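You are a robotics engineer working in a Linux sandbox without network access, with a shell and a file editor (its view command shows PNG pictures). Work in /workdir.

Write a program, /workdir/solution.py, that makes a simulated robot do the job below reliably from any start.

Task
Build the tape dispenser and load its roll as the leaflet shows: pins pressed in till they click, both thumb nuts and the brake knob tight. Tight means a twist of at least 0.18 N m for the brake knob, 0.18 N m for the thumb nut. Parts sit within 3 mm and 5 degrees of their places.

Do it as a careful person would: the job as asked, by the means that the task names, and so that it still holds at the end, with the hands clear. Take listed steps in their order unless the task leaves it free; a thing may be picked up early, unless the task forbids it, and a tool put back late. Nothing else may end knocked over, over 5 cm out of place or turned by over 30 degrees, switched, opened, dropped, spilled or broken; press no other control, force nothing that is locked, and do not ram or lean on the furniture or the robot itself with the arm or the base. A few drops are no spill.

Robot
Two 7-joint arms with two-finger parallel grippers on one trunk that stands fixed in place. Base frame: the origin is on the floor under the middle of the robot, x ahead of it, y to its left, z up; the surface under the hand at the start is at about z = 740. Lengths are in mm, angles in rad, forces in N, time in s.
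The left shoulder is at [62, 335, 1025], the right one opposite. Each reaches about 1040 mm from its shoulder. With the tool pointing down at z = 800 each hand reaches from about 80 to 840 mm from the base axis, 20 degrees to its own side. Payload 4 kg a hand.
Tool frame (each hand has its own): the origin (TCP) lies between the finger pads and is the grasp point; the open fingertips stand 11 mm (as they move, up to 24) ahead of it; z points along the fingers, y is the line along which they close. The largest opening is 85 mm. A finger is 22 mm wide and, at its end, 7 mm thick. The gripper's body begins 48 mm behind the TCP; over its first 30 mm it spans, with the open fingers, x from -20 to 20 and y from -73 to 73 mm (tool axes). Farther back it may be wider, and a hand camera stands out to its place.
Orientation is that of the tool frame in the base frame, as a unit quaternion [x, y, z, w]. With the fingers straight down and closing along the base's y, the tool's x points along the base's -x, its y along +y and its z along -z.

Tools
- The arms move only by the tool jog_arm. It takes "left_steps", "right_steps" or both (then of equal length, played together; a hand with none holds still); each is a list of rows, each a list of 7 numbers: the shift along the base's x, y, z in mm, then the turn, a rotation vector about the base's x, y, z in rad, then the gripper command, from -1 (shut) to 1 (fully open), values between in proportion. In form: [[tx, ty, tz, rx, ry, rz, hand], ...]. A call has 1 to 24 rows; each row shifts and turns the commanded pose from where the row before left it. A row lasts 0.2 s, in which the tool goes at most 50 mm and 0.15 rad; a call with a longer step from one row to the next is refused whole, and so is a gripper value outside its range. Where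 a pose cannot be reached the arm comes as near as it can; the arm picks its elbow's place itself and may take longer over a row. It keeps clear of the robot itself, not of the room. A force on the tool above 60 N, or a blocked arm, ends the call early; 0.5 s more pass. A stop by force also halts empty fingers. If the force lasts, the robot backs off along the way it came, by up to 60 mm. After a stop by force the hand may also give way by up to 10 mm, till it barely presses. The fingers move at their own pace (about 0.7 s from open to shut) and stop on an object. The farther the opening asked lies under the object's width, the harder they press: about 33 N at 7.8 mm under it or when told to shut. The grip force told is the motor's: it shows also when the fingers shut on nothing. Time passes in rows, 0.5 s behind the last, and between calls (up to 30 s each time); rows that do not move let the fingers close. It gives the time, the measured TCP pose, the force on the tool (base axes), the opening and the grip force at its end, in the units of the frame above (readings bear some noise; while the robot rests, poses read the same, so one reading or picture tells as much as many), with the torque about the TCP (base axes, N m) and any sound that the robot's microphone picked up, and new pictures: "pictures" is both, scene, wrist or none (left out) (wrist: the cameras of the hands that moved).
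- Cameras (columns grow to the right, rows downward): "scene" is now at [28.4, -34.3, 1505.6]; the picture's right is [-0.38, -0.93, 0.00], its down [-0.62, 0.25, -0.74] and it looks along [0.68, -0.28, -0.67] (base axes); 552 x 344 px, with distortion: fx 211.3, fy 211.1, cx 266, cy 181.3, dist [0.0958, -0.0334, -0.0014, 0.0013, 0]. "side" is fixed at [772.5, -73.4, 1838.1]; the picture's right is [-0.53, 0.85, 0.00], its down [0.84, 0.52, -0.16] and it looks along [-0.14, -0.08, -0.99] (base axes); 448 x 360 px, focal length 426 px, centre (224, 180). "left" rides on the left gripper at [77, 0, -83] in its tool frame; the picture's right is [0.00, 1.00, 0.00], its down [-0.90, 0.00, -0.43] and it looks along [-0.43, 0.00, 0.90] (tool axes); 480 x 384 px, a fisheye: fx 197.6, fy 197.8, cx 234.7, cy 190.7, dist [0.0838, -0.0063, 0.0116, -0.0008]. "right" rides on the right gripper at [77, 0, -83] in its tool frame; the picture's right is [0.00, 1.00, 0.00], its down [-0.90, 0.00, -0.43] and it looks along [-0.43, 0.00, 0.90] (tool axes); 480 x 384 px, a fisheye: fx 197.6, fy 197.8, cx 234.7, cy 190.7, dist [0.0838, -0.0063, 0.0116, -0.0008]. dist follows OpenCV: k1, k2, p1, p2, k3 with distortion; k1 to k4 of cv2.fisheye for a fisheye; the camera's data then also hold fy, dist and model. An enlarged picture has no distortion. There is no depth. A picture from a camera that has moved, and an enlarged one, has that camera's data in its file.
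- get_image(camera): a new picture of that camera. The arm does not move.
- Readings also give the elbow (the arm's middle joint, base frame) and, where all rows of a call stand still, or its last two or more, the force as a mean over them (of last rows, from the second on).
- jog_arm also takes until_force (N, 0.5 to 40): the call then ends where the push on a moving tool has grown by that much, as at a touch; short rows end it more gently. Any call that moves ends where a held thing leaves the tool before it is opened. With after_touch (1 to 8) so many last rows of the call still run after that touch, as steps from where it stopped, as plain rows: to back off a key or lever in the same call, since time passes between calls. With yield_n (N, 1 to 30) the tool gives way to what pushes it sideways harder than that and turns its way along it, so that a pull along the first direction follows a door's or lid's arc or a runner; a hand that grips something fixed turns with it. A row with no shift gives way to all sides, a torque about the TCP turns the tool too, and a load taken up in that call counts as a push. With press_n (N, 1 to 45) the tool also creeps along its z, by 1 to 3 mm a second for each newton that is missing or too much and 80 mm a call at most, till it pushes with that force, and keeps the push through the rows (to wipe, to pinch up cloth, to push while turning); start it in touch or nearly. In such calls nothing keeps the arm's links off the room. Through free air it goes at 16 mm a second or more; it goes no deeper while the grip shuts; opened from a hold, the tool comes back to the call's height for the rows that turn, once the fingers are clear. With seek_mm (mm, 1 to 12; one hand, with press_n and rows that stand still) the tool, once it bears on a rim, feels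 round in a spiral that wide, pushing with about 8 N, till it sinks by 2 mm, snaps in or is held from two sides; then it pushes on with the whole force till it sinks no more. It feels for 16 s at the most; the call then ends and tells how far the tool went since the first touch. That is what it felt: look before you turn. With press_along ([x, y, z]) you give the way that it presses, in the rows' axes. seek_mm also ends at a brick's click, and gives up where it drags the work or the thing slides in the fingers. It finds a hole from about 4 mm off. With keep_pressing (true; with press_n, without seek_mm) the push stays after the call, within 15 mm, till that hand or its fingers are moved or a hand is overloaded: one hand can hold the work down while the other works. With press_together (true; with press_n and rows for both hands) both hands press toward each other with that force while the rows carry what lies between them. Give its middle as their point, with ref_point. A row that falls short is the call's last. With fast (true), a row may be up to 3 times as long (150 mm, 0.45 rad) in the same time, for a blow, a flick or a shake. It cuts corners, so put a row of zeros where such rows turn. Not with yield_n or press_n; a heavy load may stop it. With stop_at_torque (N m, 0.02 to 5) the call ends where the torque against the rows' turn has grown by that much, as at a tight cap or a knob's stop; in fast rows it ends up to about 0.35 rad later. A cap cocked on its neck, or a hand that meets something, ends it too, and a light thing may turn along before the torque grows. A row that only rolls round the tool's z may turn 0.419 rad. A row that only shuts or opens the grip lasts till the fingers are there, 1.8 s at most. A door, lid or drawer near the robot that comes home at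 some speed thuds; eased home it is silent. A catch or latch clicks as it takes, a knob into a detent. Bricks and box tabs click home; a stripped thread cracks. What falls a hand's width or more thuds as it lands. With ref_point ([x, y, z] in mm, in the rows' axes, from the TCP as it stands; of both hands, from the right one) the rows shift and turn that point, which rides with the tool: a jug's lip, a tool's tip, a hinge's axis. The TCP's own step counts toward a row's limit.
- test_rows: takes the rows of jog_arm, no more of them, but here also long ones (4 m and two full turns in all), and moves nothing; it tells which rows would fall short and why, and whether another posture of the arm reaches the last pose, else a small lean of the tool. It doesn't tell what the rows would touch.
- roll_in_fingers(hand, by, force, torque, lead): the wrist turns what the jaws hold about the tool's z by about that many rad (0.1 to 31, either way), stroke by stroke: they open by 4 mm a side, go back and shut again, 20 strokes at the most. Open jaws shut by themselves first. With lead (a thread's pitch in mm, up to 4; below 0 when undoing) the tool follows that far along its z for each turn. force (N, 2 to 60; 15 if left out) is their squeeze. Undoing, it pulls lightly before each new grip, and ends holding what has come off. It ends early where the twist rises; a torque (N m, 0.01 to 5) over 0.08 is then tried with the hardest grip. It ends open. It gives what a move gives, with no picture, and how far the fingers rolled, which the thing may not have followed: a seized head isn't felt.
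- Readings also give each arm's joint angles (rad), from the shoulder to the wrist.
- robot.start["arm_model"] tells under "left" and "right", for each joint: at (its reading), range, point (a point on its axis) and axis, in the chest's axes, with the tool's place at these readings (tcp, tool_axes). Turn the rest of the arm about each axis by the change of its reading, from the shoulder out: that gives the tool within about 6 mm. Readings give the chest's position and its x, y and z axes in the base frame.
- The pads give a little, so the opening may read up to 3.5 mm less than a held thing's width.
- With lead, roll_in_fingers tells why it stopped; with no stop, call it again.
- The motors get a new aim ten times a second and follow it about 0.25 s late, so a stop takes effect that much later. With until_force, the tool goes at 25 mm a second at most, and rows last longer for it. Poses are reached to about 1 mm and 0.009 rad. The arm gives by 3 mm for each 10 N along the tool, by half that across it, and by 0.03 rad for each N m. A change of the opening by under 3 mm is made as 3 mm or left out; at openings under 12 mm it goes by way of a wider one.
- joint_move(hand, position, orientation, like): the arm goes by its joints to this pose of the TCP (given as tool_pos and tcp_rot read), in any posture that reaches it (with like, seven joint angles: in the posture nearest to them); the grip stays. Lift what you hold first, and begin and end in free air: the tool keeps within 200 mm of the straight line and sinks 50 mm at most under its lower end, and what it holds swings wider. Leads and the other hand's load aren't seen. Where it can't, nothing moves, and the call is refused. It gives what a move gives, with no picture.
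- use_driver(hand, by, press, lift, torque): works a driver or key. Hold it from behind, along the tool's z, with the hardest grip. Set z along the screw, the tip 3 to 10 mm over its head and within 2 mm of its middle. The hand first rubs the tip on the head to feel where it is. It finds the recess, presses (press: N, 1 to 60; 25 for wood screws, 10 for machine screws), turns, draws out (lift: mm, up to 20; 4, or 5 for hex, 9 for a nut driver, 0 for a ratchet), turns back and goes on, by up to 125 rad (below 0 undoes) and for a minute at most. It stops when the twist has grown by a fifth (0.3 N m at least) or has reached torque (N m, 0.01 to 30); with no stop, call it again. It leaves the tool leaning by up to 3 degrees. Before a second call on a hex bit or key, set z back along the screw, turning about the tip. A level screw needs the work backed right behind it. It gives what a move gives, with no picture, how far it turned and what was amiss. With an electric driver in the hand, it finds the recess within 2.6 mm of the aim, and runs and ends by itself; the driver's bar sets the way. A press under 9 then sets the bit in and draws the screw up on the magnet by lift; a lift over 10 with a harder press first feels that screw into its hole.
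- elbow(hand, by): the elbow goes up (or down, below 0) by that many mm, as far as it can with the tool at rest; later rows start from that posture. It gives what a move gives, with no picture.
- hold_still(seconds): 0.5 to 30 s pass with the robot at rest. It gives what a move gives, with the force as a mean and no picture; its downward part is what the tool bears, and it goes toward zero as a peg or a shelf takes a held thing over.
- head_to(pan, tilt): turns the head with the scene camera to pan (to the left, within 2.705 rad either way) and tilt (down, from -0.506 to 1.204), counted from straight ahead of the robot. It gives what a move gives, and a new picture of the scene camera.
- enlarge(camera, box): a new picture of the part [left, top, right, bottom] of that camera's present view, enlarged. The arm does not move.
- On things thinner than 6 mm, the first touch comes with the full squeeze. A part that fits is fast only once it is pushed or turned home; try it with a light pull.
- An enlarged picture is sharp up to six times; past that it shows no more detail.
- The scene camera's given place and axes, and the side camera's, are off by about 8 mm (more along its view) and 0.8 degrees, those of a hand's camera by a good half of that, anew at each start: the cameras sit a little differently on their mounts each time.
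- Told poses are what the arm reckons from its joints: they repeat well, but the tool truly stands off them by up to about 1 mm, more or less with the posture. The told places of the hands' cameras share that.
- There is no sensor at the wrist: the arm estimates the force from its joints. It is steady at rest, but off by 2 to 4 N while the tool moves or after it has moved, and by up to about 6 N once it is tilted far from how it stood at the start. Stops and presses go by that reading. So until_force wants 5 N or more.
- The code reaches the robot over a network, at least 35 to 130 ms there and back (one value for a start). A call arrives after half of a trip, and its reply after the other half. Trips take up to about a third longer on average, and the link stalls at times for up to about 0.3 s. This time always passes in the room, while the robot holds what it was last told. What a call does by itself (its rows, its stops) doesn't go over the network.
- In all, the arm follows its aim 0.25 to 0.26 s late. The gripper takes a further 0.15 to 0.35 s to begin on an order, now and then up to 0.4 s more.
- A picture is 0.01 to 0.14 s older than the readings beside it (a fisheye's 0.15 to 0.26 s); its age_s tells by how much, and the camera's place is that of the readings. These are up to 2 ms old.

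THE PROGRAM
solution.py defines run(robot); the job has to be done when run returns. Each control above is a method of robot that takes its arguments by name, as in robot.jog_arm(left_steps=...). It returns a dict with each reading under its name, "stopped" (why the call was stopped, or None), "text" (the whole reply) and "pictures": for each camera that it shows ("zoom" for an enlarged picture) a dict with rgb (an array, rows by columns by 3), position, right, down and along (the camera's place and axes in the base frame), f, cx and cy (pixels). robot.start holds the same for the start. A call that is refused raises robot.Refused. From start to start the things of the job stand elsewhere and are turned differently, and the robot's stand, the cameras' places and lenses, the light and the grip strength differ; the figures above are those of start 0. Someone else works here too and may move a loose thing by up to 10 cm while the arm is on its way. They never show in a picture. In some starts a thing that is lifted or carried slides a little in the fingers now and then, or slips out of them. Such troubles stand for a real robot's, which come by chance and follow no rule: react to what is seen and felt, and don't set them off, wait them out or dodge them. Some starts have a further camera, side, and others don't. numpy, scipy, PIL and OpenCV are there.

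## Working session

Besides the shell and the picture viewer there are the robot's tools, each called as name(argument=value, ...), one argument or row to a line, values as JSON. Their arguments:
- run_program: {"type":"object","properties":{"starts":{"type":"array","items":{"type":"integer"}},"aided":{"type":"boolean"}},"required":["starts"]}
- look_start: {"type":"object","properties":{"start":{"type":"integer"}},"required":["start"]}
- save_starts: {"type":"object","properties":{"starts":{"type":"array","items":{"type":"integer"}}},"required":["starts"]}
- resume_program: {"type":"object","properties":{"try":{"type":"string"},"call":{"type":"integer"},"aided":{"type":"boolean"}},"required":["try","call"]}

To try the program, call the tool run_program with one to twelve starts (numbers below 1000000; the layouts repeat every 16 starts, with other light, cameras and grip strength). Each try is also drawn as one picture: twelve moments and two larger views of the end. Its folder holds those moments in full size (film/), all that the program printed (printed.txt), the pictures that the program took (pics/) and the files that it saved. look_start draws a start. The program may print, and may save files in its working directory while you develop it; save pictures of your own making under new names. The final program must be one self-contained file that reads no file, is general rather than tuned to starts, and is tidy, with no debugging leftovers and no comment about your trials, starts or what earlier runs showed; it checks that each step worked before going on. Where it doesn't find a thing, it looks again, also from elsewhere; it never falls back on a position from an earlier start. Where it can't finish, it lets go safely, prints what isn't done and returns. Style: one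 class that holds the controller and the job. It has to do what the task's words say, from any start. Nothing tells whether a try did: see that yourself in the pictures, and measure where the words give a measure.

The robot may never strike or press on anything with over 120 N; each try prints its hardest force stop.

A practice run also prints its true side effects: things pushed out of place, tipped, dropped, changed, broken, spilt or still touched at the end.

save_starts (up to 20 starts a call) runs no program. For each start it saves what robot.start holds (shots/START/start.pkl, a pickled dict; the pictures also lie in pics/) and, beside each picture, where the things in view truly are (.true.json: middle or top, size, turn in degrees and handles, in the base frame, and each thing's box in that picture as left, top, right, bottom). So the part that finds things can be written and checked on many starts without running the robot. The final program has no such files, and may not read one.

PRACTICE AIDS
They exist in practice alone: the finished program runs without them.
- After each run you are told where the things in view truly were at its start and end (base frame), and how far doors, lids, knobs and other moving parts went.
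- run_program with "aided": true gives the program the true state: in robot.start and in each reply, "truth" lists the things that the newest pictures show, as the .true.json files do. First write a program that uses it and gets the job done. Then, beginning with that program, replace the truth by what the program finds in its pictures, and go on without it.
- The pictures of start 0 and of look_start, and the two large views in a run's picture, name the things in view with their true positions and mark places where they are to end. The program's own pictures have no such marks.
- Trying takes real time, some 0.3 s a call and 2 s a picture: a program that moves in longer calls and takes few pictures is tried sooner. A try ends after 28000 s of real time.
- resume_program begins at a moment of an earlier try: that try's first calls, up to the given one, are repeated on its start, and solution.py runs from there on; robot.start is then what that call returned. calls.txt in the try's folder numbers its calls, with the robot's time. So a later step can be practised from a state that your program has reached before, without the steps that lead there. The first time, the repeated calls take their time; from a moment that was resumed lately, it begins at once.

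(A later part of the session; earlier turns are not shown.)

```bash
cd /workdir && cat src/h_act.py
```

```text
    # ---- taking and letting go ---------------------------------------------

    def check_hold(self):
        held = self.held
        if held:
            before, held.place = held.place, self.held_pose()[:3, 3]
            if self.gap(held.hand) < max(held.width - 5, 0.35 * held.width):
                self.held = None
                self.lose(held.part, before, held.place)
                raise Setback("it left the fingers")

    def glide(self, hand, T, way, stops, force=12):
        """Nears T along `way`, halting at the given distances from it. Each leg takes out what the
        last one missed by, less the play of the joints. False if something is in the way."""
        point = self.held.T[:3, 3] if self.held else np.zeros(3)
        for left in stops:
            tool = self.tool(hand)
            turn = shortened(offset(tool, T)[3:], 0.004)
            miss = apply(T, point) - apply(tool, point)
            shift = (shortened(miss - (miss @ way) * way, 0.3) + (miss @ way - left) * way
                     - np.cross(turn, tool[:3, :3] @ point))
            rows = int(max(norm(shift) / 5, norm(turn) / 0.03)) + 1
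            reply = self.jog(hand, [np.append(shift, turn) / rows] * rows + [STILL], until_force=force)
            self.note("   glide", left, offset(shifted(T, -left * way) @ pose(point), self.tool(hand) @ pose(point)) * (1, 1, 1, 1e3, 1e3, 1e3), self.state[f"{hand}_force"])  #dev
            self.check_hold()
            if reply["stopped"]:
                return False
        return True

    def widest_opening(self, tool, width, world):
        for extra in (20, 14):
            gap = min(width + extra, OPEN)
            if clearance(world, apply(tool, np.vstack([pad_points(gap), hull_points(gap)]))).min() > 2.5:
                return gap
        return loose_gap(width)

    def pick(self, part, move):
        hand, kind, world = move.hand, part.kind, self.world(part)
        tool = move.source @ move.grasp
        back = standoff(kind, move.source, tool)
        part.tried.append(tool)
        self.opening[hand] = self.widest_opening(tool, move.width, world)
        view = self.view_from(hand, shifted(tool, -back * tool[:3, 2]), apply(move.source, kind.skin), 10)
        T = fit([view], kind.solids, move.source, world, (0.6, 0.6, 0.3, 0.004, 0.004, 0.01), (2, 1, 0.5))
        self.note("  hover", offset(move.source, T), edge_share([view], kind.solids, T, world))  #dev
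        if edge_share([view], kind.solids, T, world) < 0.45:
            raise Setback("it has moved")
        tool = T @ move.grasp
        if not self.glide(hand, tool, tool[:3, 2], (back - 10, back - 16, 3, 0)):
            raise Setback("the fingers met something")
        miss = offset(np.eye(4), inv(tool) @ self.tool(hand)) * (1, 0, 1, 0, 1, 0)
        self.set_opening(hand, 0)
        self.note("  shut", self.gap(hand), move.width, miss)  #dev
        if not max(move.width - 4.5, 1.5) < self.gap(hand) < move.width + 2.5:
            self.set_opening(hand, loose_gap(max(self.gap(hand), move.width)))
            raise Setback("the fingers did not get it")
        part.tried.clear()
        self.held = Bag(hand=hand, part=part, width=move.width, source=T, place=T[:3, 3], grasp=move.grasp,
                        T=inv(move.grasp @ pose(miss[:3], miss[3:])))
        if self.is_on_post(part):
            self.lift_clear()
        else:
            self.jog(hand, [(0, 0, rise, 0, 0, 0) for rise in (3, 6, 10, 16)])
            self.check_hold()

    def is_on_post(self, part):
        """Whether a part was seen upright over its goal, at whatever height."""
        goal = self.plate @ part.goal
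        miss = apply(part.T, part.kind.mid) - apply(goal, part.kind.mid)
        return norm(miss[:2]) < 4 and turn_between(part.kind, part.T, goal) < 0.2

    def tool_for(self, T, lift=0.0):
        """The tool pose that has the held part `lift` mm over a pose."""
        return shifted(T, UP * lift) @ inv(self.held.T)

    def held_pose(self):
        return self.tool(self.held.hand) @ self.held.T

    def height_over(self, T):
        return self.held_pose()[2, 3] - T[2, 3]

    def measure_hold(self, also=()):
        """Finds how the part sits in the fingers, in which it may have slid or swung.
        Gives the picture, which takes in the points `also`."""
        held, world = self.held, self.world()
        self.jog(held.hand, [STILL])
        self.check_hold()
        view = self.picture(held.hand, np.vstack([apply(self.held_pose(), held.part.kind.skin), *also]), 11)
        pads = view.tool @ pose((0, 0, fingertip(held.width) - 8))
        T, share = fit_between_pads(view, held.part.kind, view.tool @ held.T, pads, world)
        self.note("  in hand", offset(held.T, inv(view.tool) @ T) * (1, 1, 1, 57, 57, 57), share)  #dev
        if share > 0.45:
            held.T = inv(view.tool) @ T
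        return view

    def choose_for_hold(self, targets, costs, rise):
        """Of some poses for the held part, the best for the way that it is held; None if none serves."""
        tools = targets @ inv(self.held.T)
        costs = costs + strain(self.arm[self.held.hand], tools, rise)
        return cheapest(tools, costs, self.held.part.kind, self.held.width, self.world())[0]

    def lower(self, T, force, beyond=3.0):
        """Lowers the held part toward a pose, and a little beyond, till it bears."""
        drop = self.height_over(T) + beyond
        fine = int(np.clip(drop, 1, 4 + beyond))
        coarse = int(abs(drop - fine) / 5) + 1
        rows = [(drop - fine) / coarse] * coarse + [1] * fine + [0]
        self.jog(self.held.hand, [(0, 0, -row, 0, 0, 0) for row in rows], until_force=force)
        self.check_hold()
        self.note("  lowered", offset(T, self.held_pose()) * (1, 1, 1, 57, 57, 57), self.state[f"{self.held.hand}_force"])  #dev

    def lift_clear(self):
        """Draws the held part straight up, off whatever it is on or in."""
        hand, lowest = self.held.hand, apply(self.held_pose(), self.held.part.kind.skin)[:, 2].min()
        rise = max(self.kit[2, 3] + POST_HEIGHT + HOVER - lowest, 2.0)
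        self.glide(hand, shifted(self.tool(hand), UP * rise), UP, [0], 30)

    def release(self):
        """Opens the fingers and draws them back."""
        held, T = self.held, self.held_pose()
        self.held, held.part.T = None, T
        self.set_opening(held.hand, loose_gap(held.width))
        self.draw_back(held.hand, standoff(held.part.kind, T, self.tool(held.hand)) + 8)

    def draw_back(self, hand, distance):
        tool = self.tool(hand)
        self.follow(hand, [pulled_in(self.arm[hand], shifted(tool, -distance * tool[:3, 2]))], shift=12.0)

    def set_down(self, target):
        """Leaves the held part on the board."""
        hand = self.held.hand
        self.travel(hand, self.tool_for(target, 2 * HOVER))
        self.measure_hold()
        self.glide(hand, self.tool_for(target), -UP, (22, 6))
        for force in (7, 10):
            self.lower(target, force, 2)
            if self.height_over(target) < 1.5:
                break
        if self.height_over(target) > 5:
            self.feel_in()
        self.release()

    def put_aside(self):
        """Leaves the held part where it can be taken anew; failing that, where it came from."""
        held = self.held
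        self.lift_clear()
        for upright in (True, False)[not held.part.kind.stands:]:
            targets, costs = self.resting_places(held.part, held.hand, upright)
            choice = self.choose_for_hold(targets, costs, 40)
            if choice is not None:
                return self.set_down(targets[choice])
        return self.set_down(held.source)

    # ---- fitting -----------------------------------------------------------

    def hover_over(self, seat):
        """Brings the held part over its place and measures both. If it has shifted in the
        fingers, the way in is chosen anew. Gives that seat and the pictures."""
        held = self.held
        kind, planned = held.part.kind, inv(held.grasp)
        for _ in range(3):
            lift = kind.entry - seat[2, 3]
            self.travel(held.hand, self.tool_for(self.plate @ seat, lift + HOVER))
            close = self.measure_hold([apply(self.plate @ seat, UP * (lift - 10))])
            slid = offset(planned, held.T)
            if kind.screws and (norm(held.T[:2, 3]) > 1.8 or angle(held.T[:3, 2], -UP) > 0.05):
                raise Setback("it sits askew in the fingers")
            if kind.screws or (norm(slid[:3]) < 4 and norm(slid[3:]) < 0.07):
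                break
            seats, costs = self.seats(held.part)
            choice = self.choose_for_hold(self.plate @ seats, costs + norm((seats - seat)[:, :3, 0]), lift + HOVER)
            if choice is None:
                raise Setback("it has shifted too far in the fingers")
            seat, planned = seats[choice], held.T
        wide = self.picture(held.hand, apply(self.plate, lattice((-60, 60), (-110, 110), (0, 70), 300)))
        others = [body(kind.solids, self.held_pose()), *self.world(SIDE_PLATE)]
        plate = fit([close, wide], SIDE_PLATE, self.plate, others, (0.7, 0.7, 0.3, 5e-4, 5e-4, 0.005),
                    (2, 1, 0.5), self.plate @ seat)
        self.note("  plate", offset(self.plate @ seat, plate @ seat) * (1, 1, 1, 57, 57, 57), edge_share([close, wide], SIDE_PLATE, plate, others))  #dev
        if edge_share([close, wide], SIDE_PLATE, plate, others) < 0.35:
            raise Setback("the side plate does not show where it should")
        self.plate = plate
        return seat, [close, wide]

    def tip_offset(self, seat, views):
        """How far the tip of the pin at a seat, if there is one, stands aside of its foot."""
        held = body(self.held.part.kind.solids, self.held_pose())
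        for pin in self.parts:
            if pin.kind is PIN and pin.done and norm((pin.goal - seat)[:2, 3]) < 1:
                T = self.plate @ pin.goal
                seen = fit(views, PIN.solids, T, [held, *self.world(pin)], (0.2, 0.2, 0.2, 0.02, 0.02, 0.001),
                           (3, 2, 1, 0.5), T)
                self.note("  pin tip", apply(seen, UP * PIN.height) - apply(T, UP * PIN.height))  #dev
                return (apply(seen, UP * PIN.height) - apply(T, UP * PIN.height)) * (1, 1, 0)
        return np.zeros(3)

    def feel_in(self):
        """Feels round for the hole, bearing lightly on its rim."""
        self.jog(self.held.hand, [STILL] * 2, press_n=10, press_along=[0, 0, -1], seek_mm=3)
        self.check_hold()

    def enter(self, mouth):
        """Takes the held part through the pose at which it meets its post or its hole."""
        self.glide(self.held.hand, self.tool_for(mouth), -UP, (10, 6, 2))
        depth = POST_HEIGHT - THREAD - self.held.part.goal[2, 3] + 2 if self.held.part.kind.screws else 5
        self.lower(mouth, 14, depth)
        if self.height_over(mouth) > -1.6:
            self.measure_hold()
        if self.height_over(mouth) > -1.6:
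            self.feel_in()
        return self.height_over(mouth) <= -1.6

    def slide_home(self, T):
        """Lowers the held part along its posts till it lies on its seat."""
        for attempt in range(3):
            if attempt:
                self.feel_in()
            stops = [height for height in (30, 6) if height < self.height_over(T) - 3]
            if self.glide(self.held.hand, self.tool_for(T), -UP, stops, 15):
                self.lower(T, 10)
            self.measure_hold()
            if self.height_over(T) < 2.5:
                return True
        return False

    def push_till_click(self, hand, depth):
        """Pushes down in short steps, by `depth` at most, and once more after the click."""
        goal = self.tool(hand)[2, 3] - depth
        for _ in range(32):
            last = self.clicked
            self.jog(hand, [(0, 0, -1, 0, 0, 0)] * 2 + [STILL], until_force=30)
            self.note("   push", self.tool(hand)[2, 3] - goal, self.state[f"{hand}_force"])  #dev
            if last or self.tool(hand)[2, 3] < goal or self.state[f"{hand}_force"][2] > 50:
                break
        for _ in range(12):
            if self.state[f"{hand}_force"][2] > 16:
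                self.jog(hand, [(0, 0, 1.5, 0, 0, 0)] * 2 + [STILL])

    def push_pin(self, T):
        """Pushes the held pin into its boss. Tells whether it clicked or, having slid
        in the fingers first, at least stands in the bore."""
        for attempt in range(2):
            if attempt:
                self.feel_in()
            self.push_till_click(self.held.hand, self.height_over(T) + 3)
            self.check_hold()
            if self.clicked:
                return True
            self.measure_hold()
        miss = offset(T, self.held_pose())
        return norm(miss[:2]) < 2 and -2 < miss[2] < 7

    def press_home(self, hand, T):
        """Presses a pin that has not clicked yet with the shut fingertips on its end."""
        for _ in range(2):
            if not self.clicked:
                heading = swing_and_heading(self.arm[hand], self.tool(hand))[3]
                onto = pose(apply(T, UP * (PIN.height + fingertip(0)))) @ pointing_down(heading)
                self.set_opening(hand, 0)
                self.travel(hand, shifted(onto, UP * 24))
                self.glide(hand, onto, -UP, (17, 12))
                self.push_till_click(hand, self.tool(hand)[2, 3] - onto[2, 3] + 3)
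                self.clicked |= abs(self.tool(hand)[2, 3] - onto[2, 3]) < 1.5
                self.draw_back(hand, 45)
        return self.clicked

    def screw_down(self, part, T):
        """Turns a nut or knob down its thread till it is tight. The fingers keep a little high
        on it, clear of the cheek plate's handle."""
        hand, height = self.held.hand, self.held.grasp[2, 3] + 1.5
        self.held, part.T, turned = None, T, 0.0
        for by in (6.2, 12.5, 12.5, 12.5, 12.5, 12.5, 12.5):
            reply = self.call("roll_in_fingers", hand=hand, by=by, force=25, torque=TWIST, lead=PITCH)
            self.opening[hand] = self.gap(hand)
            turned += abs(reply["fingers rolled"])
            left = max(THREAD - turned * PITCH / (2 * np.pi), 0)
            self.note("  rolled", turned, left, offset(T, self.tool(hand))[:3] - UP * height, self.gap(hand))  #dev
            heading = swing_and_heading(self.arm[hand], self.tool(hand))[3]
            grasp = pose(apply(T, UP * height)) @ pointing_down(heading)
            tight = twist_reached(reply) >= 0.75 * TWIST
            if tight and left > 1:
                self.draw_back(hand, 32)
                left = self.gap_under(part, T, glance=True)
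                if left is None:
                    return False
                tight = left < 1.5
                self.travel(hand, shifted(grasp, UP * 32))
            if tight or "hold nothing" in reply["text"]:
                break
            self.glide(hand, grasp, -UP, [left])
        self.draw_back(hand, 32)
        return tight

    def put_on(self, part, seat):
        """Fits the held part and checks that it ended at its place. False if a nut or knob is on but not tight."""
        kind, hand, self.clicked = part.kind, self.held.hand, False
        for _ in range(3):
            seat, views = self.hover_over(seat)
            T = self.plate @ seat
            mouth = shifted(T, UP * (kind.entry - seat[2, 3]) + self.tip_offset(seat, views))
            if self.enter(mouth) and (kind.screws or (self.push_pin if kind is PIN else self.slide_home)(T)):
                break
            self.lift_clear()
        else:
            raise Setback("it did not go on")
        seat = shifted(seat, UP * (part.goal[2, 3] - seat[2, 3]))
        T = self.plate @ seat
        if kind.screws:
            fast = self.screw_down(part, T)
        else:
            self.release()
            fast = kind is PIN and self.press_home(hand, T)
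        gap = self.gap_under(part, T, glance=True)
        if gap is None and not fast:
            self.lose(part, T[:3, 3], T[:3, 3])
            raise Setback("it did not stay on")
        high = gap is not None and gap > 2.8
        if high and not kind.screws:
            part.T = shifted(T, UP * gap)
            raise Setback("it sits too high")
        part.seat = seat
        return not kind.screws or (fast and not high)

    # ---- the job -----------------------------------------------------------

    def next_move(self, part):
        """Measures a part with the hand that is to take it, and plans its move."""
        move = self.plan(part, part.T)
        hand = move.hand if move else self.hand_for(part.T[:3, 3])
        for _ in range(2):
            self.inspect(part, hand)
            move = self.plan(part, part.T)
            if move is None:
                raise Setback("no grasp is free")
            if move.hand == hand:
                break
            hand = move.hand
        self.use(move.hand)
        self.note("  move", move.hand, move.final, move.cost, np.degrees(angle(move.grasp[:3, 2], -UP)), move.grasp[:3, 3], np.degrees(angle((move.source @ move.grasp)[:3, 2], -UP)))  #dev
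        return move

    def recover(self):
        """Empties the hand, at the last on whatever is under it, and takes it back from the work."""
        for attempt in range(4):
            try:
                if self.held and attempt < 3:
                    self.put_aside()
                elif self.held:
                    self.lower(self.kit, 8)
                    self.release()
                return self.draw_back(self.active, 40)
            except Setback as why:
                print(f"While letting go: {why}.")

    def has_fallen_home(self, part):
        """Whether a part has dropped into its very place; a pin that stands in its boss is pressed in."""
        if part.kind.screws or not self.is_on_post(part):
            return False
        T, self.clicked = self.plate @ part.goal, False
        gap = self.gap_under(part, T)
        if gap is not None and part.kind is PIN:
            if not self.press_home(self.active, T):
                raise Setback("it did not click")
            gap = self.gap_under(part, T, glance=True)
        return gap is not None and gap < 2

    def install(self, part):
        for _ in range(ATTEMPTS):
            try:
                if part.T is None:
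                    self.look_for(part)
                if self.has_fallen_home(part):
                    part.seat = part.goal
                    return True
                move = self.next_move(part)
                self.pick(part, move)
                if move.final:
                    return self.put_on(part, move.seat)
                self.set_down(move.target)
            except Setback as why:
                print(f"The {part.kind.name}: {why}.")
                self.note("  !!", why, self.robot.n)  #dev
                self.recover()
                if self.held:
                    break
        return False

    def prepare(self):
        for hand in HANDS:
            self.swing_to(hand, self.rest_pose(hand))
        self.find_plate()
        views = sum((self.learn_hand(hand) for hand in HANDS), [])
        for part in self.parts:
            if part.store is not None:
                part.T = self.kit @ part.store
        self.survey(views)

    def build(self):
        try:
            self.prepare()
            for part in [p for p in self.parts if not p.done]:
                self.snapshot(part)  #dev
                part.done = self.install(part)
                if not part.done:
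                    break
            self.travel(self.active, self.rest_pose(self.active))
        except Setback as why:
            print(f"Stopped: {why}.")
        missing = [p.kind.name for p in self.parts if not p.done]
        print("Not done: " + ", ".join(missing) + "." if missing else "The dispenser is built and loaded.")
```

```bash
cd /workdir && cat src/c_kit.py src/d_arm.py src/e_plan.py
```

```text
# ----------------------------------------------------------------------------
# The kit. Its frame lies under the middle of the side plate, on the board:
# x toward the leaflet, y toward the wiper's slot. A part's frame is at its foot.
# ----------------------------------------------------------------------------

TABLE_Z = 740.0
BOARD_THICKNESS = 12.0
BOARD_X, BOARD_Y = (-145, 185), (-430, 430)
STUDS = ((36, 80), (36, 26))
BOSSES = ((-38, 78), (-38, 30))
SPINDLE = (0, -52)
SLOT = (0, 99)
PIN_HOLDERS = ((-90, 200), (-90, 260))
WIPER_HOLDER = (-90, 330)
WASHER_STAND = (130, -200)
FLOORS = (-BOARD_THICKNESS, 0, 6, 39, 61, 63)  # table, board, side plate; hub, roll and cheek plate once fitted
POST_HEIGHT = 76.0
PITCH = 1.25
THREAD = 6 * PITCH


def slot_walls(at, low, high):
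    x, y = at
    return [wall for s in (-1, 1) for wall in (
        block((x - 15.6, x + 15.6), (y + 2.6 * s, y + 5.6 * s), (low, high)),
        block((x + 12.6 * s, x + 15.6 * s), (y - 2.6, y + 2.6), (low, high)))]


def knurled(radius, neck, height):
    rib = radius + 0.4
    return turned([(4.3, 0), (neck - 0.6, 0), (neck, 0.6), (neck, 3.4), (radius, 3.4), (rib, 4.4),
                   (rib, height - 1), (radius, height), (4.3, height)])


SIDE_PLATE = [
    block((-58, 58), (-110, 110), (0, 6)),
    *(turned([(0, 6), (4, 6), (4, 74), (3, 76), (0, 76)], at) for at in (*STUDS, SPINDLE)),
    *(turned([(4.2, 6), (8, 6), (8, 11.2), (7.2, 12), (4.2, 12)], at) for at in BOSSES),
    *slot_walls(SLOT, 6, 18)]
NEST = [
    *(block((59 * s, 67 * s), y, (0, 8)) for s in (-1, 1) for y in ((-111, -81), (-18, 18), (81, 111))),
    *(block(x, (111 * s, 119 * s), (0, 8)) for s in (-1, 1) for x in ((-67, -29), (-18, 18), (29, 67)))]
HOLDERS = [
    *([tube(4.4, 11, 0, 20, at=at)] for at in PIN_HOLDERS),
    slot_walls(WIPER_HOLDER, 0, 14),
    [block((WASHER_STAND[0] - 30, WASHER_STAND[0] + 30), (WASHER_STAND[1] - 6, WASHER_STAND[1] + 6), (0, 8))]]
BOARD = [block(BOARD_X, BOARD_Y, (-BOARD_THICKNESS, 0))]
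LETTERING = [block((x, x + 2.7), (293, 407), (-1, 0)) for x in (-141, -135.7)]
TABLE = [block((-450, 450), (-800, 800), (-80, -BOARD_THICKNESS))]
LEAFLET = [block((0, 30), (-230, 230), (0, 330))]
LEAFLET_POSE = pose((194, 0, -BOARD_THICKNESS), (0, 0.56, 0))


def kind(name, colour, solids, holds, entry, spins=24, flips=False, stands=True, screws=False):
    """holds: (turn about z, offset along the closing line, width, lowest z, highest z,
    half length) of each place that the jaws can take; entry: the height over the board
    at which the part meets what it goes onto; spins, flips: its symmetry."""
    shape = body(solids, np.eye(4))
    height = 2 * shape.mid[2]
    twins = [pose(turn=UP * 2 * np.pi * i / spins) for i in range(spins)]
    if flips:
        twins += [t @ pose(UP * height, (np.pi, 0, 0)) for t in twins]
    skin = np.vstack([c[0] for s in solids if s.kind != "hole" for c in creases(s, 6)])
    grid = lattice(*zip(skin.min(axis=0) + 1, skin.max(axis=0) - 1), max(shape.reach / 10, 3))
    return Bag(name=name, colour=colour, solids=solids, holds=holds, entry=entry, height=height,
               mid=shape.mid, reach=shape.reach, round=spins > 2, flips=flips, stands=stands,
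               screws=screws, twins=np.array(twins), skin=skin,
               bulk=np.vstack([skin, grid[distance(solids, grid) < 0]]))


PIN = kind("axle pin", "steel",
           [turned([(0, 0), (2.5, 0), (4, 2.5), (4, 63.5), (2.5, 66), (0, 66)])],
           [(0, 0, 8, 36, 63, 0)], 12, flips=True, stands=False)
PRESSURE_ROLLER = kind("pressure roller", "black", [tube(4.5, 14, 0, 44)],
                       [(0, 0, 28, 16, 43, 0)], 68, flips=True)
GUIDE_ROLLER = kind("guide roller", "white", [tube(4.5, 10, 0, 44)],
                    [(0, 0, 20, 16, 43, 0)], 68, flips=True)
HAND_GRIP = kind("hand grip", "black",
                 [block((-12, 12), (-40, 40), (0, 52)), hole(4.7, 0, 52, (0, 27)), hole(4.7, 0, 52, (0, -27))],
                 [(np.pi / 2, 0, 24, 22, 52, 8), (0, 0, 80, 16, 44, 8)], 76, spins=2, flips=True)
WIPER = kind("tape wiper", "blue", [block((-12, 12), (-2, 2), (0, 50))],
             [(0, 0, 4, 26, 50, 4), (np.pi / 2, 0, 24, 26, 50, 2)], 18, spins=2, flips=True, stands=False)
CHEEK = kind("cheek plate", "orange",
             [block((-52, 52), (-50, 50), (0, 5)), block((-8, 4), (-20, 20), (5, 21)),
              *(hole(4.85, 0, 5, (x + 2, y - 58)) for x, y in (*STUDS, *BOSSES))],
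             [(np.pi / 2, 2, 12, 7, 21, 6)], 76, spins=1)
NUT = kind("thumb nut", "black", [knurled(12, 8.6, 15)], [(0, 0, 24.5, 3.4, 15, 0)], 76, screws=True)
WASHER = kind("brake washer", "white", [tube(4.6, 17, 0, 4, 0.6)], [(0, 0, 34, 0, 4, 0)], 76, flips=True)
HUB = kind("roll hub", "orange",
           [turned([(4.5, 0), (44, 0), (44, 3), (37.6, 3), (37.6, 23.6), (34, 29), (13.5, 29),
                    (13.5, 43.2), (12.7, 44), (4.5, 44)])],
           [(0, 0, 27, 31, 44, 0)], 76)
ROLL = kind("tape roll", "green", [tube(38.1, 50, 0, 48), hole(41.1, 0, 48, (0, 0))],
            [(0, 43.4, 13, 29, 48, 0), (0, -43.4, 13, 29, 48, 0)], 39, flips=True)
COLLAR = kind("brake collar", "brass", [tube(4.6, 11, 0, 12)], [(0, 0, 22, 1, 11.5, 0)], 76, flips=True)
KNOB = kind("brake knob", "red", [knurled(16, 11, 18)], [(0, 0, 32.5, 3.4, 18, 0)], 76, screws=True)

# The leaflet's steps in order: what goes where, and where the kit holds it, if anywhere.
STEPS = (
    (PIN, (*BOSSES[1], 2), (*PIN_HOLDERS[0], 0)),
    (PIN, (*BOSSES[0], 2), (*PIN_HOLDERS[1], 0)),
    (GUIDE_ROLLER, (*BOSSES[1], 12), None),
    (PRESSURE_ROLLER, (*BOSSES[0], 12), None),
    (HAND_GRIP, (36, 53, 6), None),
    (WIPER, (*SLOT, 6), (*WIPER_HOLDER, 0)),
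    (CHEEK, (-2, 58, 58), None),
    (NUT, (*STUDS[0], 63), None),
    (NUT, (*STUDS[1], 63), None),
    (WASHER, (*SPINDLE, 6), (*WASHER_STAND, 8)),
    (HUB, (*SPINDLE, 10), None),
    (ROLL, (*SPINDLE, 13), None),
    (COLLAR, (*SPINDLE, 54), None),
    (KNOB, (*SPINDLE, 66), None))


# ----------------------------------------------------------------------------
# The arm and its hand
# ----------------------------------------------------------------------------

HANDS = ("right", "left")
OPEN = 85.0
CAMERA_MOUNT = pose((77, 0, -83), (0, deg(-25.5), 0)) @ pose(turn=UP * np.pi / 2)
PALM = [block((-19, 19), (-68, 68), (-100, -46))]


def fingertip(gap):
    """How far the fingertips stand ahead of the TCP at an opening."""
    return np.sqrt(57.5 ** 2 - (gap / 2 - 5.7) ** 2) - 33


def finger_solids(gap):
    tip, g = fingertip(gap), gap / 2
    return [solid for s in (-1, 1) for solid in (
        block((-11, 11), (s * g, s * (g + 6.5)), (tip - 37.5, tip)),
        block((-9, 9), (s * (g + 6.5), s * (g + 13.5)), (tip - 37.5, tip - 6)),
        block((-19, 19), (s * (g + 1), s * (g + 15)), (tip - 52, tip - 37.5)),
        block((-14, 14), (s * (g + 15), s * (g + 32)), (tip - 58, tip - 39)))]


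def pad_points(gap):
    """Points on the ends of the fingers, whose corners are rounded."""
    tip, g = fingertip(gap), gap / 2
    return np.vstack([points for s in (-1, 1) for points in (
        lattice((-8.5, 8.5), (s * g, s * (g + 6.5)), (tip, tip), 6.5),
        lattice((-11, 11), (s * g, s * (g + 6.5)), (tip - 2.5, tip - 2.5), 22),
        lattice((-11, 11), (s * g, s * (g + 6.5)), (tip - 10, tip - 18), 22),
        lattice((-9, 9), (s * (g + 13.5),) * 2, (tip - 6, tip - 16), 10))])


def hull_points(gap):
    """Points on the rest of the hand: linkage, palm, cameras and wrist."""
    tip, g = fingertip(gap), gap / 2
    wrist = [circle(r, z, (0, 0), 25)[0] for r, z in ((38, -102), (38, -135), (40, -170), (42, -215), (48, -270),
                                                      (52, -310))]
    sides = [points for s in (-1, 1) for points in (
        lattice((-11, 11), (s * g, s * (g + 13.5)), (tip - 27, tip - 27), 11),
        lattice((-19, 19), (s * (g + 1), s * (g + 15)), (tip - 38, tip - 38), 14),
        lattice((-14, 14), (s * (g + 31),) * 2, (tip - 40, tip - 55), 15),
        lattice((-14, 14), (s * 68,) * 2, (-65, -90), 28))]
    return np.vstack([*wrist, *sides, lattice((-16, 16), (-30, 30), (-48, -48), 10),
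                      lattice((-20, 20), (-42, 42), (-75, -75), 28),
                      lattice((58, 98), (-18, 18), (-80, -118), 20),
                      lattice((78, 78), (-46, 46), (-140, -170), 31)])


def arm_lengths(model, chest):
    points = np.array(model["point"], float)
    side = -np.sign(model["axis"][0][2])
    return Bag(shoulder=np.array([*points[0, :2], points[1, 2]]) + chest, side=side,
               upper=norm(points[3] - points[1]), fore=norm(points[5] - points[3]),
               tool=norm(np.array(model["tcp"]) - points[5]), limits=np.array(model["range"])[:, 1])


def posture(arm, T):
    """Joint angles, elbow up, for tool poses, and the room that is left to the
    nearest limit (rad; below 0 where a pose is out of reach)."""
    wrist = T[..., :3, 3] - arm.tool * T[..., :3, 2] - arm.shoulder
    span, flat = norm(wrist), norm(wrist[..., :2])
    bearing = np.arctan2(wrist[..., 1], wrist[..., 0])
    bend = np.arccos(np.clip((span ** 2 - arm.upper ** 2 - arm.fore ** 2) / (2 * arm.upper * arm.fore), -1, 1))
    lift = np.arctan2(flat, wrist[..., 2]) - np.arctan2(arm.fore * np.sin(bend), arm.upper + arm.fore * np.cos(bend))
    cb, sb, cf, sf = np.cos(bearing), np.sin(bearing), np.cos(lift + bend), np.sin(lift + bend)
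    forearm = np.stack([np.stack(row, axis=-1) for row in (
        (cb * cf, sb * cf, -sf), (-sb, cb, 0 * cb), (cb * sf, sb * sf, cf))], axis=-2)
    M = forearm @ T[..., :3, :3] * (-1, -1, 1)
    sign = np.where(M[..., 0, 2] >= 0, 1, -1)
    swing = np.arctan2(sign * M[..., 1, 2], sign * M[..., 0, 2])
    pitch = sign * np.arccos(np.clip(M[..., 2, 2], -1, 1))
    roll = np.arctan2(sign * M[..., 2, 1], -sign * M[..., 2, 0])
    joints = np.stack([-arm.side * bearing, lift, 0 * lift, bend,
                       arm.side * swing, pitch, arm.side * roll], axis=-1)
    room = (arm.limits - np.abs(joints) - (0.3, 0.1, 0, 0.08, 0, 0.08, 0.4)).min(axis=-1)
    room = np.minimum(room, arm.limits[6] - 0.4 - np.abs(wrap(swing + roll)))
    return joints, np.minimum(room, (arm.upper + arm.fore - 9 - span) / 60)


def swing_and_heading(arm, T):
    """A tool's turn as a lean from straight down and a heading; the heading is
    unwrapped round the way that the arm points, as the wrist has to turn."""
    z = T[:3, 2]
    swing = unit(np.cross(-UP, z)) * angle(-UP, z)
    x = Rotation.from_rotvec(-swing).apply(T[:3, 0])
    wrist = T[:3, 3] - arm.tool * z - arm.shoulder
    bearing = np.arctan2(wrist[1], wrist[0])
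    return np.array([*swing, bearing + wrap(np.arctan2(x[1], x[0]) - bearing)])


def between(arm, A, B, shift, turn):
    """Poses after A up to B, in steps no longer than `shift` and `turn`."""
    a, b = (np.concatenate([T[:3, 3], swing_and_heading(arm, T)]) for T in (A, B))
    if norm(offset(A, B)[3:]) < 0.2:
        b[6] = a[6] + wrap(b[6] - a[6])
    count = int(max(norm(b[:3] - a[:3]) / shift, (norm(b[3:6] - a[3:6]) + abs(b[6] - a[6])) / turn)) + 1
    return [pose(v[:3], v[3:6]) @ pointing_down(v[6]) for v in np.linspace(a, b, count + 1)[1:]]


def pulled_in(arm, T):
    """T, brought nearer to the shoulder if it lies beyond the arm's stretch."""
    wrist = T[:3, 3] - arm.tool * T[:3, 2] - arm.shoulder
    most = np.sqrt(max((arm.upper + arm.fore - 14) ** 2 - wrist[2] ** 2, 0))
    excess = max(norm(wrist[:2]) - most, 0)
    return shifted(T, np.append(-excess * unit(wrist[:2]), 0))




# ----------------------------------------------------------------------------
# Choosing a grasp that serves both for taking a part and for putting it down
# ----------------------------------------------------------------------------


def loose_gap(width):
    """The least opening at which the jaws are free of a part."""
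    return float(np.clip(width + 8, 14, OPEN))


def standoff(kind, T, tool):
    """How far the tool has to go back for its fingertips to be well clear of a part."""
    own = apply(inv(tool) @ T, kind.skin)
    return fingertip(20) - own[np.abs(own[:, 0]) < 15, 2].min(initial=fingertip(20)) + 18


def grazing_depths(tool, width, skin):
    """How far a tool can go along its z till its fingertips graze the floor on which a thin part rests."""
    pads = apply(tool, pad_points(width))
    ups = [up for up in np.vstack([np.eye(3), -np.eye(3)]) if tool[:3, 2] @ up < -0.5 and np.ptp(skin @ up) < 9]
    return [((skin @ up).min() + 0.5 - (pads @ up).min()) / (tool[:3, 2] @ up) for up in ups]


def grasps(kind):
    """Tool poses in a part's frame, with the jaws' width, the lean from the part's
    axis, whether the tool is on that axis, and a cost for how poor the hold is."""
    if not hasattr(kind, "grasps"):
        rows = []
        for turn, aside, width, low, high, half in kind.holds:
            frame, tip = pose(turn=UP * turn) @ pose((0, aside, 0)), fingertip(width)
            patch = apply(frame, lattice((-half, half), (0, 0), (low, high), 1.0))
            wanted = min(0.8 * (high - low), 17)
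            hull = hull_points(loose_gap(width))
            depths = np.arange(-6, 17, 1.5 if high - low < 16 else 3)
            for side, lean, across in itertools.product(
                    (0, np.pi)[:2 if len(kind.twins) == 1 else 1], deg(np.arange(-172.5, 181, 7.5)), (0, -4, 4, -8, 8)):
                base = frame @ pose(UP * (low + high) / 2) @ pointing_down(side, lean) @ pose((across, 0, -tip))
                for depth in (*depths, *grazing_depths(base, width, kind.skin)):
                    tool = base @ pose(UP * depth)
                    x, _, z = apply(inv(tool), patch).T
                    held = (np.abs(x) <= 10) & (z <= tip - 0.5) & (z >= tip - 30)
                    length = np.ptp(patch[held, 2]) if held.any() else 0
                    if (length >= wanted * (0.55 if kind.stands else 0.25)
                            and distance(kind.solids, apply(tool, hull)).min() > 3):
                        cost = (3 * max(1 - length / wanted, 0) + 0.05 * abs(x[held].mean()) + 0.03 * abs(across)
                                + 0.02 * abs(tip - z[held].mean() - 9) + (width > 60))
                        rows.append((tool, width, lean, across == 0 and abs(lean) < 0.01, cost))
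        tools, widths, leans, coaxial, costs = map(np.array, zip(*rows))
        kind.grasps = Bag(tools=tools, widths=widths, leans=leans, coaxial=coaxial, costs=costs)
    return kind.grasps


def strain(arm, tools, rise):
    """A cost for how awkward tool poses are for an arm, also `rise` mm higher; inf if out of reach."""
    joints, room = posture(arm, tools)
    room = np.minimum(room, posture(arm, pose(UP * rise) @ tools)[1])
    lean, roll = angle(tools[..., :3, 2], -UP), np.abs(np.arcsin(np.clip(tools[..., 2, 1], -1, 1)))
    cost = 4 * np.maximum(0.2 - room, 0) + 0.8 * lean ** 2 + 2 * roll + 0.1 * joints[..., 6] ** 2
    return np.where((room > 0) & (lean < deg(68)), cost, np.inf)


def crowding(tools, width, world, thin):
    """A cost for how near the hand comes to other things, shut on a part and loose; inf if too near."""
    gaps = (width, loose_gap(width))
    pads = spread(tools, np.vstack([pad_points(g) for g in gaps]))
    hull = spread(tools, hull_points(gaps[1]))
    room = np.minimum(clearance(world, pads, 8.0).min(axis=1), clearance(world, hull, 11.0).min(axis=1) - 3)
    ground = clearance([b for b in world if b.reach < 300], pads, 8.0).min(axis=1)
    cost = 0.03 * (8 - room) + 0.6 * np.maximum(2 - room, 0) + 0.02 * (8 - ground) ** 2
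    return np.where(room > (0.2 if thin else 0.9), cost + 2 * np.maximum(0.9 - room, 0), np.inf)


def cheapest(tools, costs, kind, width, world):
    """The index and cost of the best of some tool poses, crowding included."""
    best = (None, np.inf)
    order = np.argsort(costs)
    for chunk in np.split(order, range(8, len(order), 16)):
        chunk = chunk[costs[chunk] < best[1]]
        if len(chunk):
            total = costs[chunk] + crowding(tools[chunk], width, world, np.ptp(kind.skin, axis=0).min() < 9)
            best = min(best, (chunk[total.argmin()], total.min()), key=lambda b: b[1])
    return best


def squared_up(kind, T):
    """A round part's pose, spun so that its y axis is level."""
    up = T[2, :3] if abs(T[2, 2]) < 0.995 else T[0, :3]
    return T @ pose(turn=UP * np.arctan2(up[1], up[0])) if kind.round else T


def best_move(arm, kind, T, targets, target_costs, grasp_costs, rise, world, tried):
    """The cheapest way to take a part at T and bring it to one of the target poses,
    if possible with the tool turned unlike in the `tried` poses."""
    g = grasps(kind)
    usable = np.flatnonzero(np.isfinite(grasp_costs))
    sources = squared_up(kind, T) @ kind.twins
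    picks = sources @ g.tools[usable, None]
    pick_costs = strain(arm, picks, 60) + sum(np.abs(picks - old)[..., :3, :3].max(axis=(2, 3)) < 0.3 for old in tried)
    reached = np.isfinite(pick_costs.min(axis=1))
    usable, picks, pick_costs = usable[reached], picks[reached], pick_costs[reached]
    places = targets @ g.tools[usable, None]
    place_costs = strain(arm, places, rise) + target_costs
    own = (g.costs + grasp_costs)[usable]
    bounds = own + pick_costs.min(axis=1) + place_costs.min(axis=1)
    best = Bag(cost=np.inf)
    for i in np.argsort(bounds):
        if bounds[i] >= best.cost - 0.15:
            break
        width = g.widths[usable[i]]
        a, taking = cheapest(picks[i], pick_costs[i], kind, width, world)
        if own[i] + taking + place_costs[i].min() < best.cost:
            b, putting = cheapest(places[i], place_costs[i], kind, width, world)
            if own[i] + taking + putting < best.cost:
                best = Bag(cost=own[i] + taking + putting, width=width, source=sources[a],
                           grasp=g.tools[usable[i]], target=targets[b], choice=b)
    return best
```

```bash
cd /workdir && ls runs | tail -15 && ls runs/024_start103 && cat runs/024_start103/printed.txt && wc -l runs/024_start103/calls.txt && tail -60 runs/024_start103/calls.txt | cut -c1-200
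```

```text
019_start31
020_start25
021_start18
022_start21
023_start28
024_start101
024_start103
024_start104
024_start105
024_start106
024_start108
024_start110
024_start111
024_start98
024_start99
calls.txt
film
film.png
pics
printed.txt
solution.py
The thumb nut: it left the fingers.
The thumb nut: it was not found.
The thumb nut: it was not found.
The thumb nut: it is not where it was seen.
The thumb nut: it is not where it was seen.
The thumb nut: it was not found.
The thumb nut: it was not found.
The thumb nut: it was not found.
The thumb nut: it is not where it was seen.
The thumb nut: it was not found.
The thumb nut: it is not where it was seen.
The thumb nut: it was not found.
Not done: thumb nut, thumb nut, brake washer, roll hub, tape roll, brake collar, brake knob.
706 runs/024_start103/calls.txt
647 1808.3 s jog_arm
648 1809.0 s jog_arm
649 1809.1 s enlarge
650 1828.4 s jog_arm
651 1829.1 s jog_arm
652 1829.2 s enlarge
653 1829.3 s enlarge
654 1831.3 s jog_arm
655 1832.1 s jog_arm
656 1832.1 s enlarge
657 1832.2 s enlarge
658 1864.8 s jog_arm
659 1865.6 s jog_arm
660 1865.7 s enlarge
661 1870.1 s jog_arm
662 1870.9 s jog_arm
663 1871.0 s enlarge
664 1877.2 s jog_arm
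665 1880.4 s jog_arm
666 1881.1 s jog_arm
667 1881.2 s enlarge
668 1884.4 s jog_arm
669 1885.2 s jog_arm
670 1885.2 s enlarge
671 1900.2 s jog_arm
672 1900.9 s jog_arm
673 1901.0 s enlarge
674 1901.1 s enlarge
675 1903.2 s jog_arm
676 1904.0 s jog_arm
677 1904.1 s enlarge
678 1904.2 s enlarge
679 1930.1 s jog_arm
680 1931.7 s jog_arm
681 1932.5 s jog_arm
682 1932.5 s enlarge
683 1932.6 s enlarge
684 1935.4 s jog_arm
685 1936.9 s jog_arm
686 1937.0 s enlarge
687 1937.1 s enlarge
688 1967.7 s jog_arm
689 1968.5 s jog_arm
690 1968.5 s enlarge
691 1968.7 s enlarge
692 1970.8 s jog_arm
693 1971.6 s jog_arm
694 1971.7 s enlarge
695 1971.8 s enlarge
696 2003.8 s jog_arm
697 2005.7 s jog_arm
698 2006.5 s jog_arm
699 2006.6 s enlarge
700 2006.7 s enlarge
701 2008.9 s jog_arm
702 2009.7 s jog_arm
703 2009.7 s enlarge
704 2009.8 s enlarge
705 2030.5 s jog_arm
706 2033.1 s jog_arm
```

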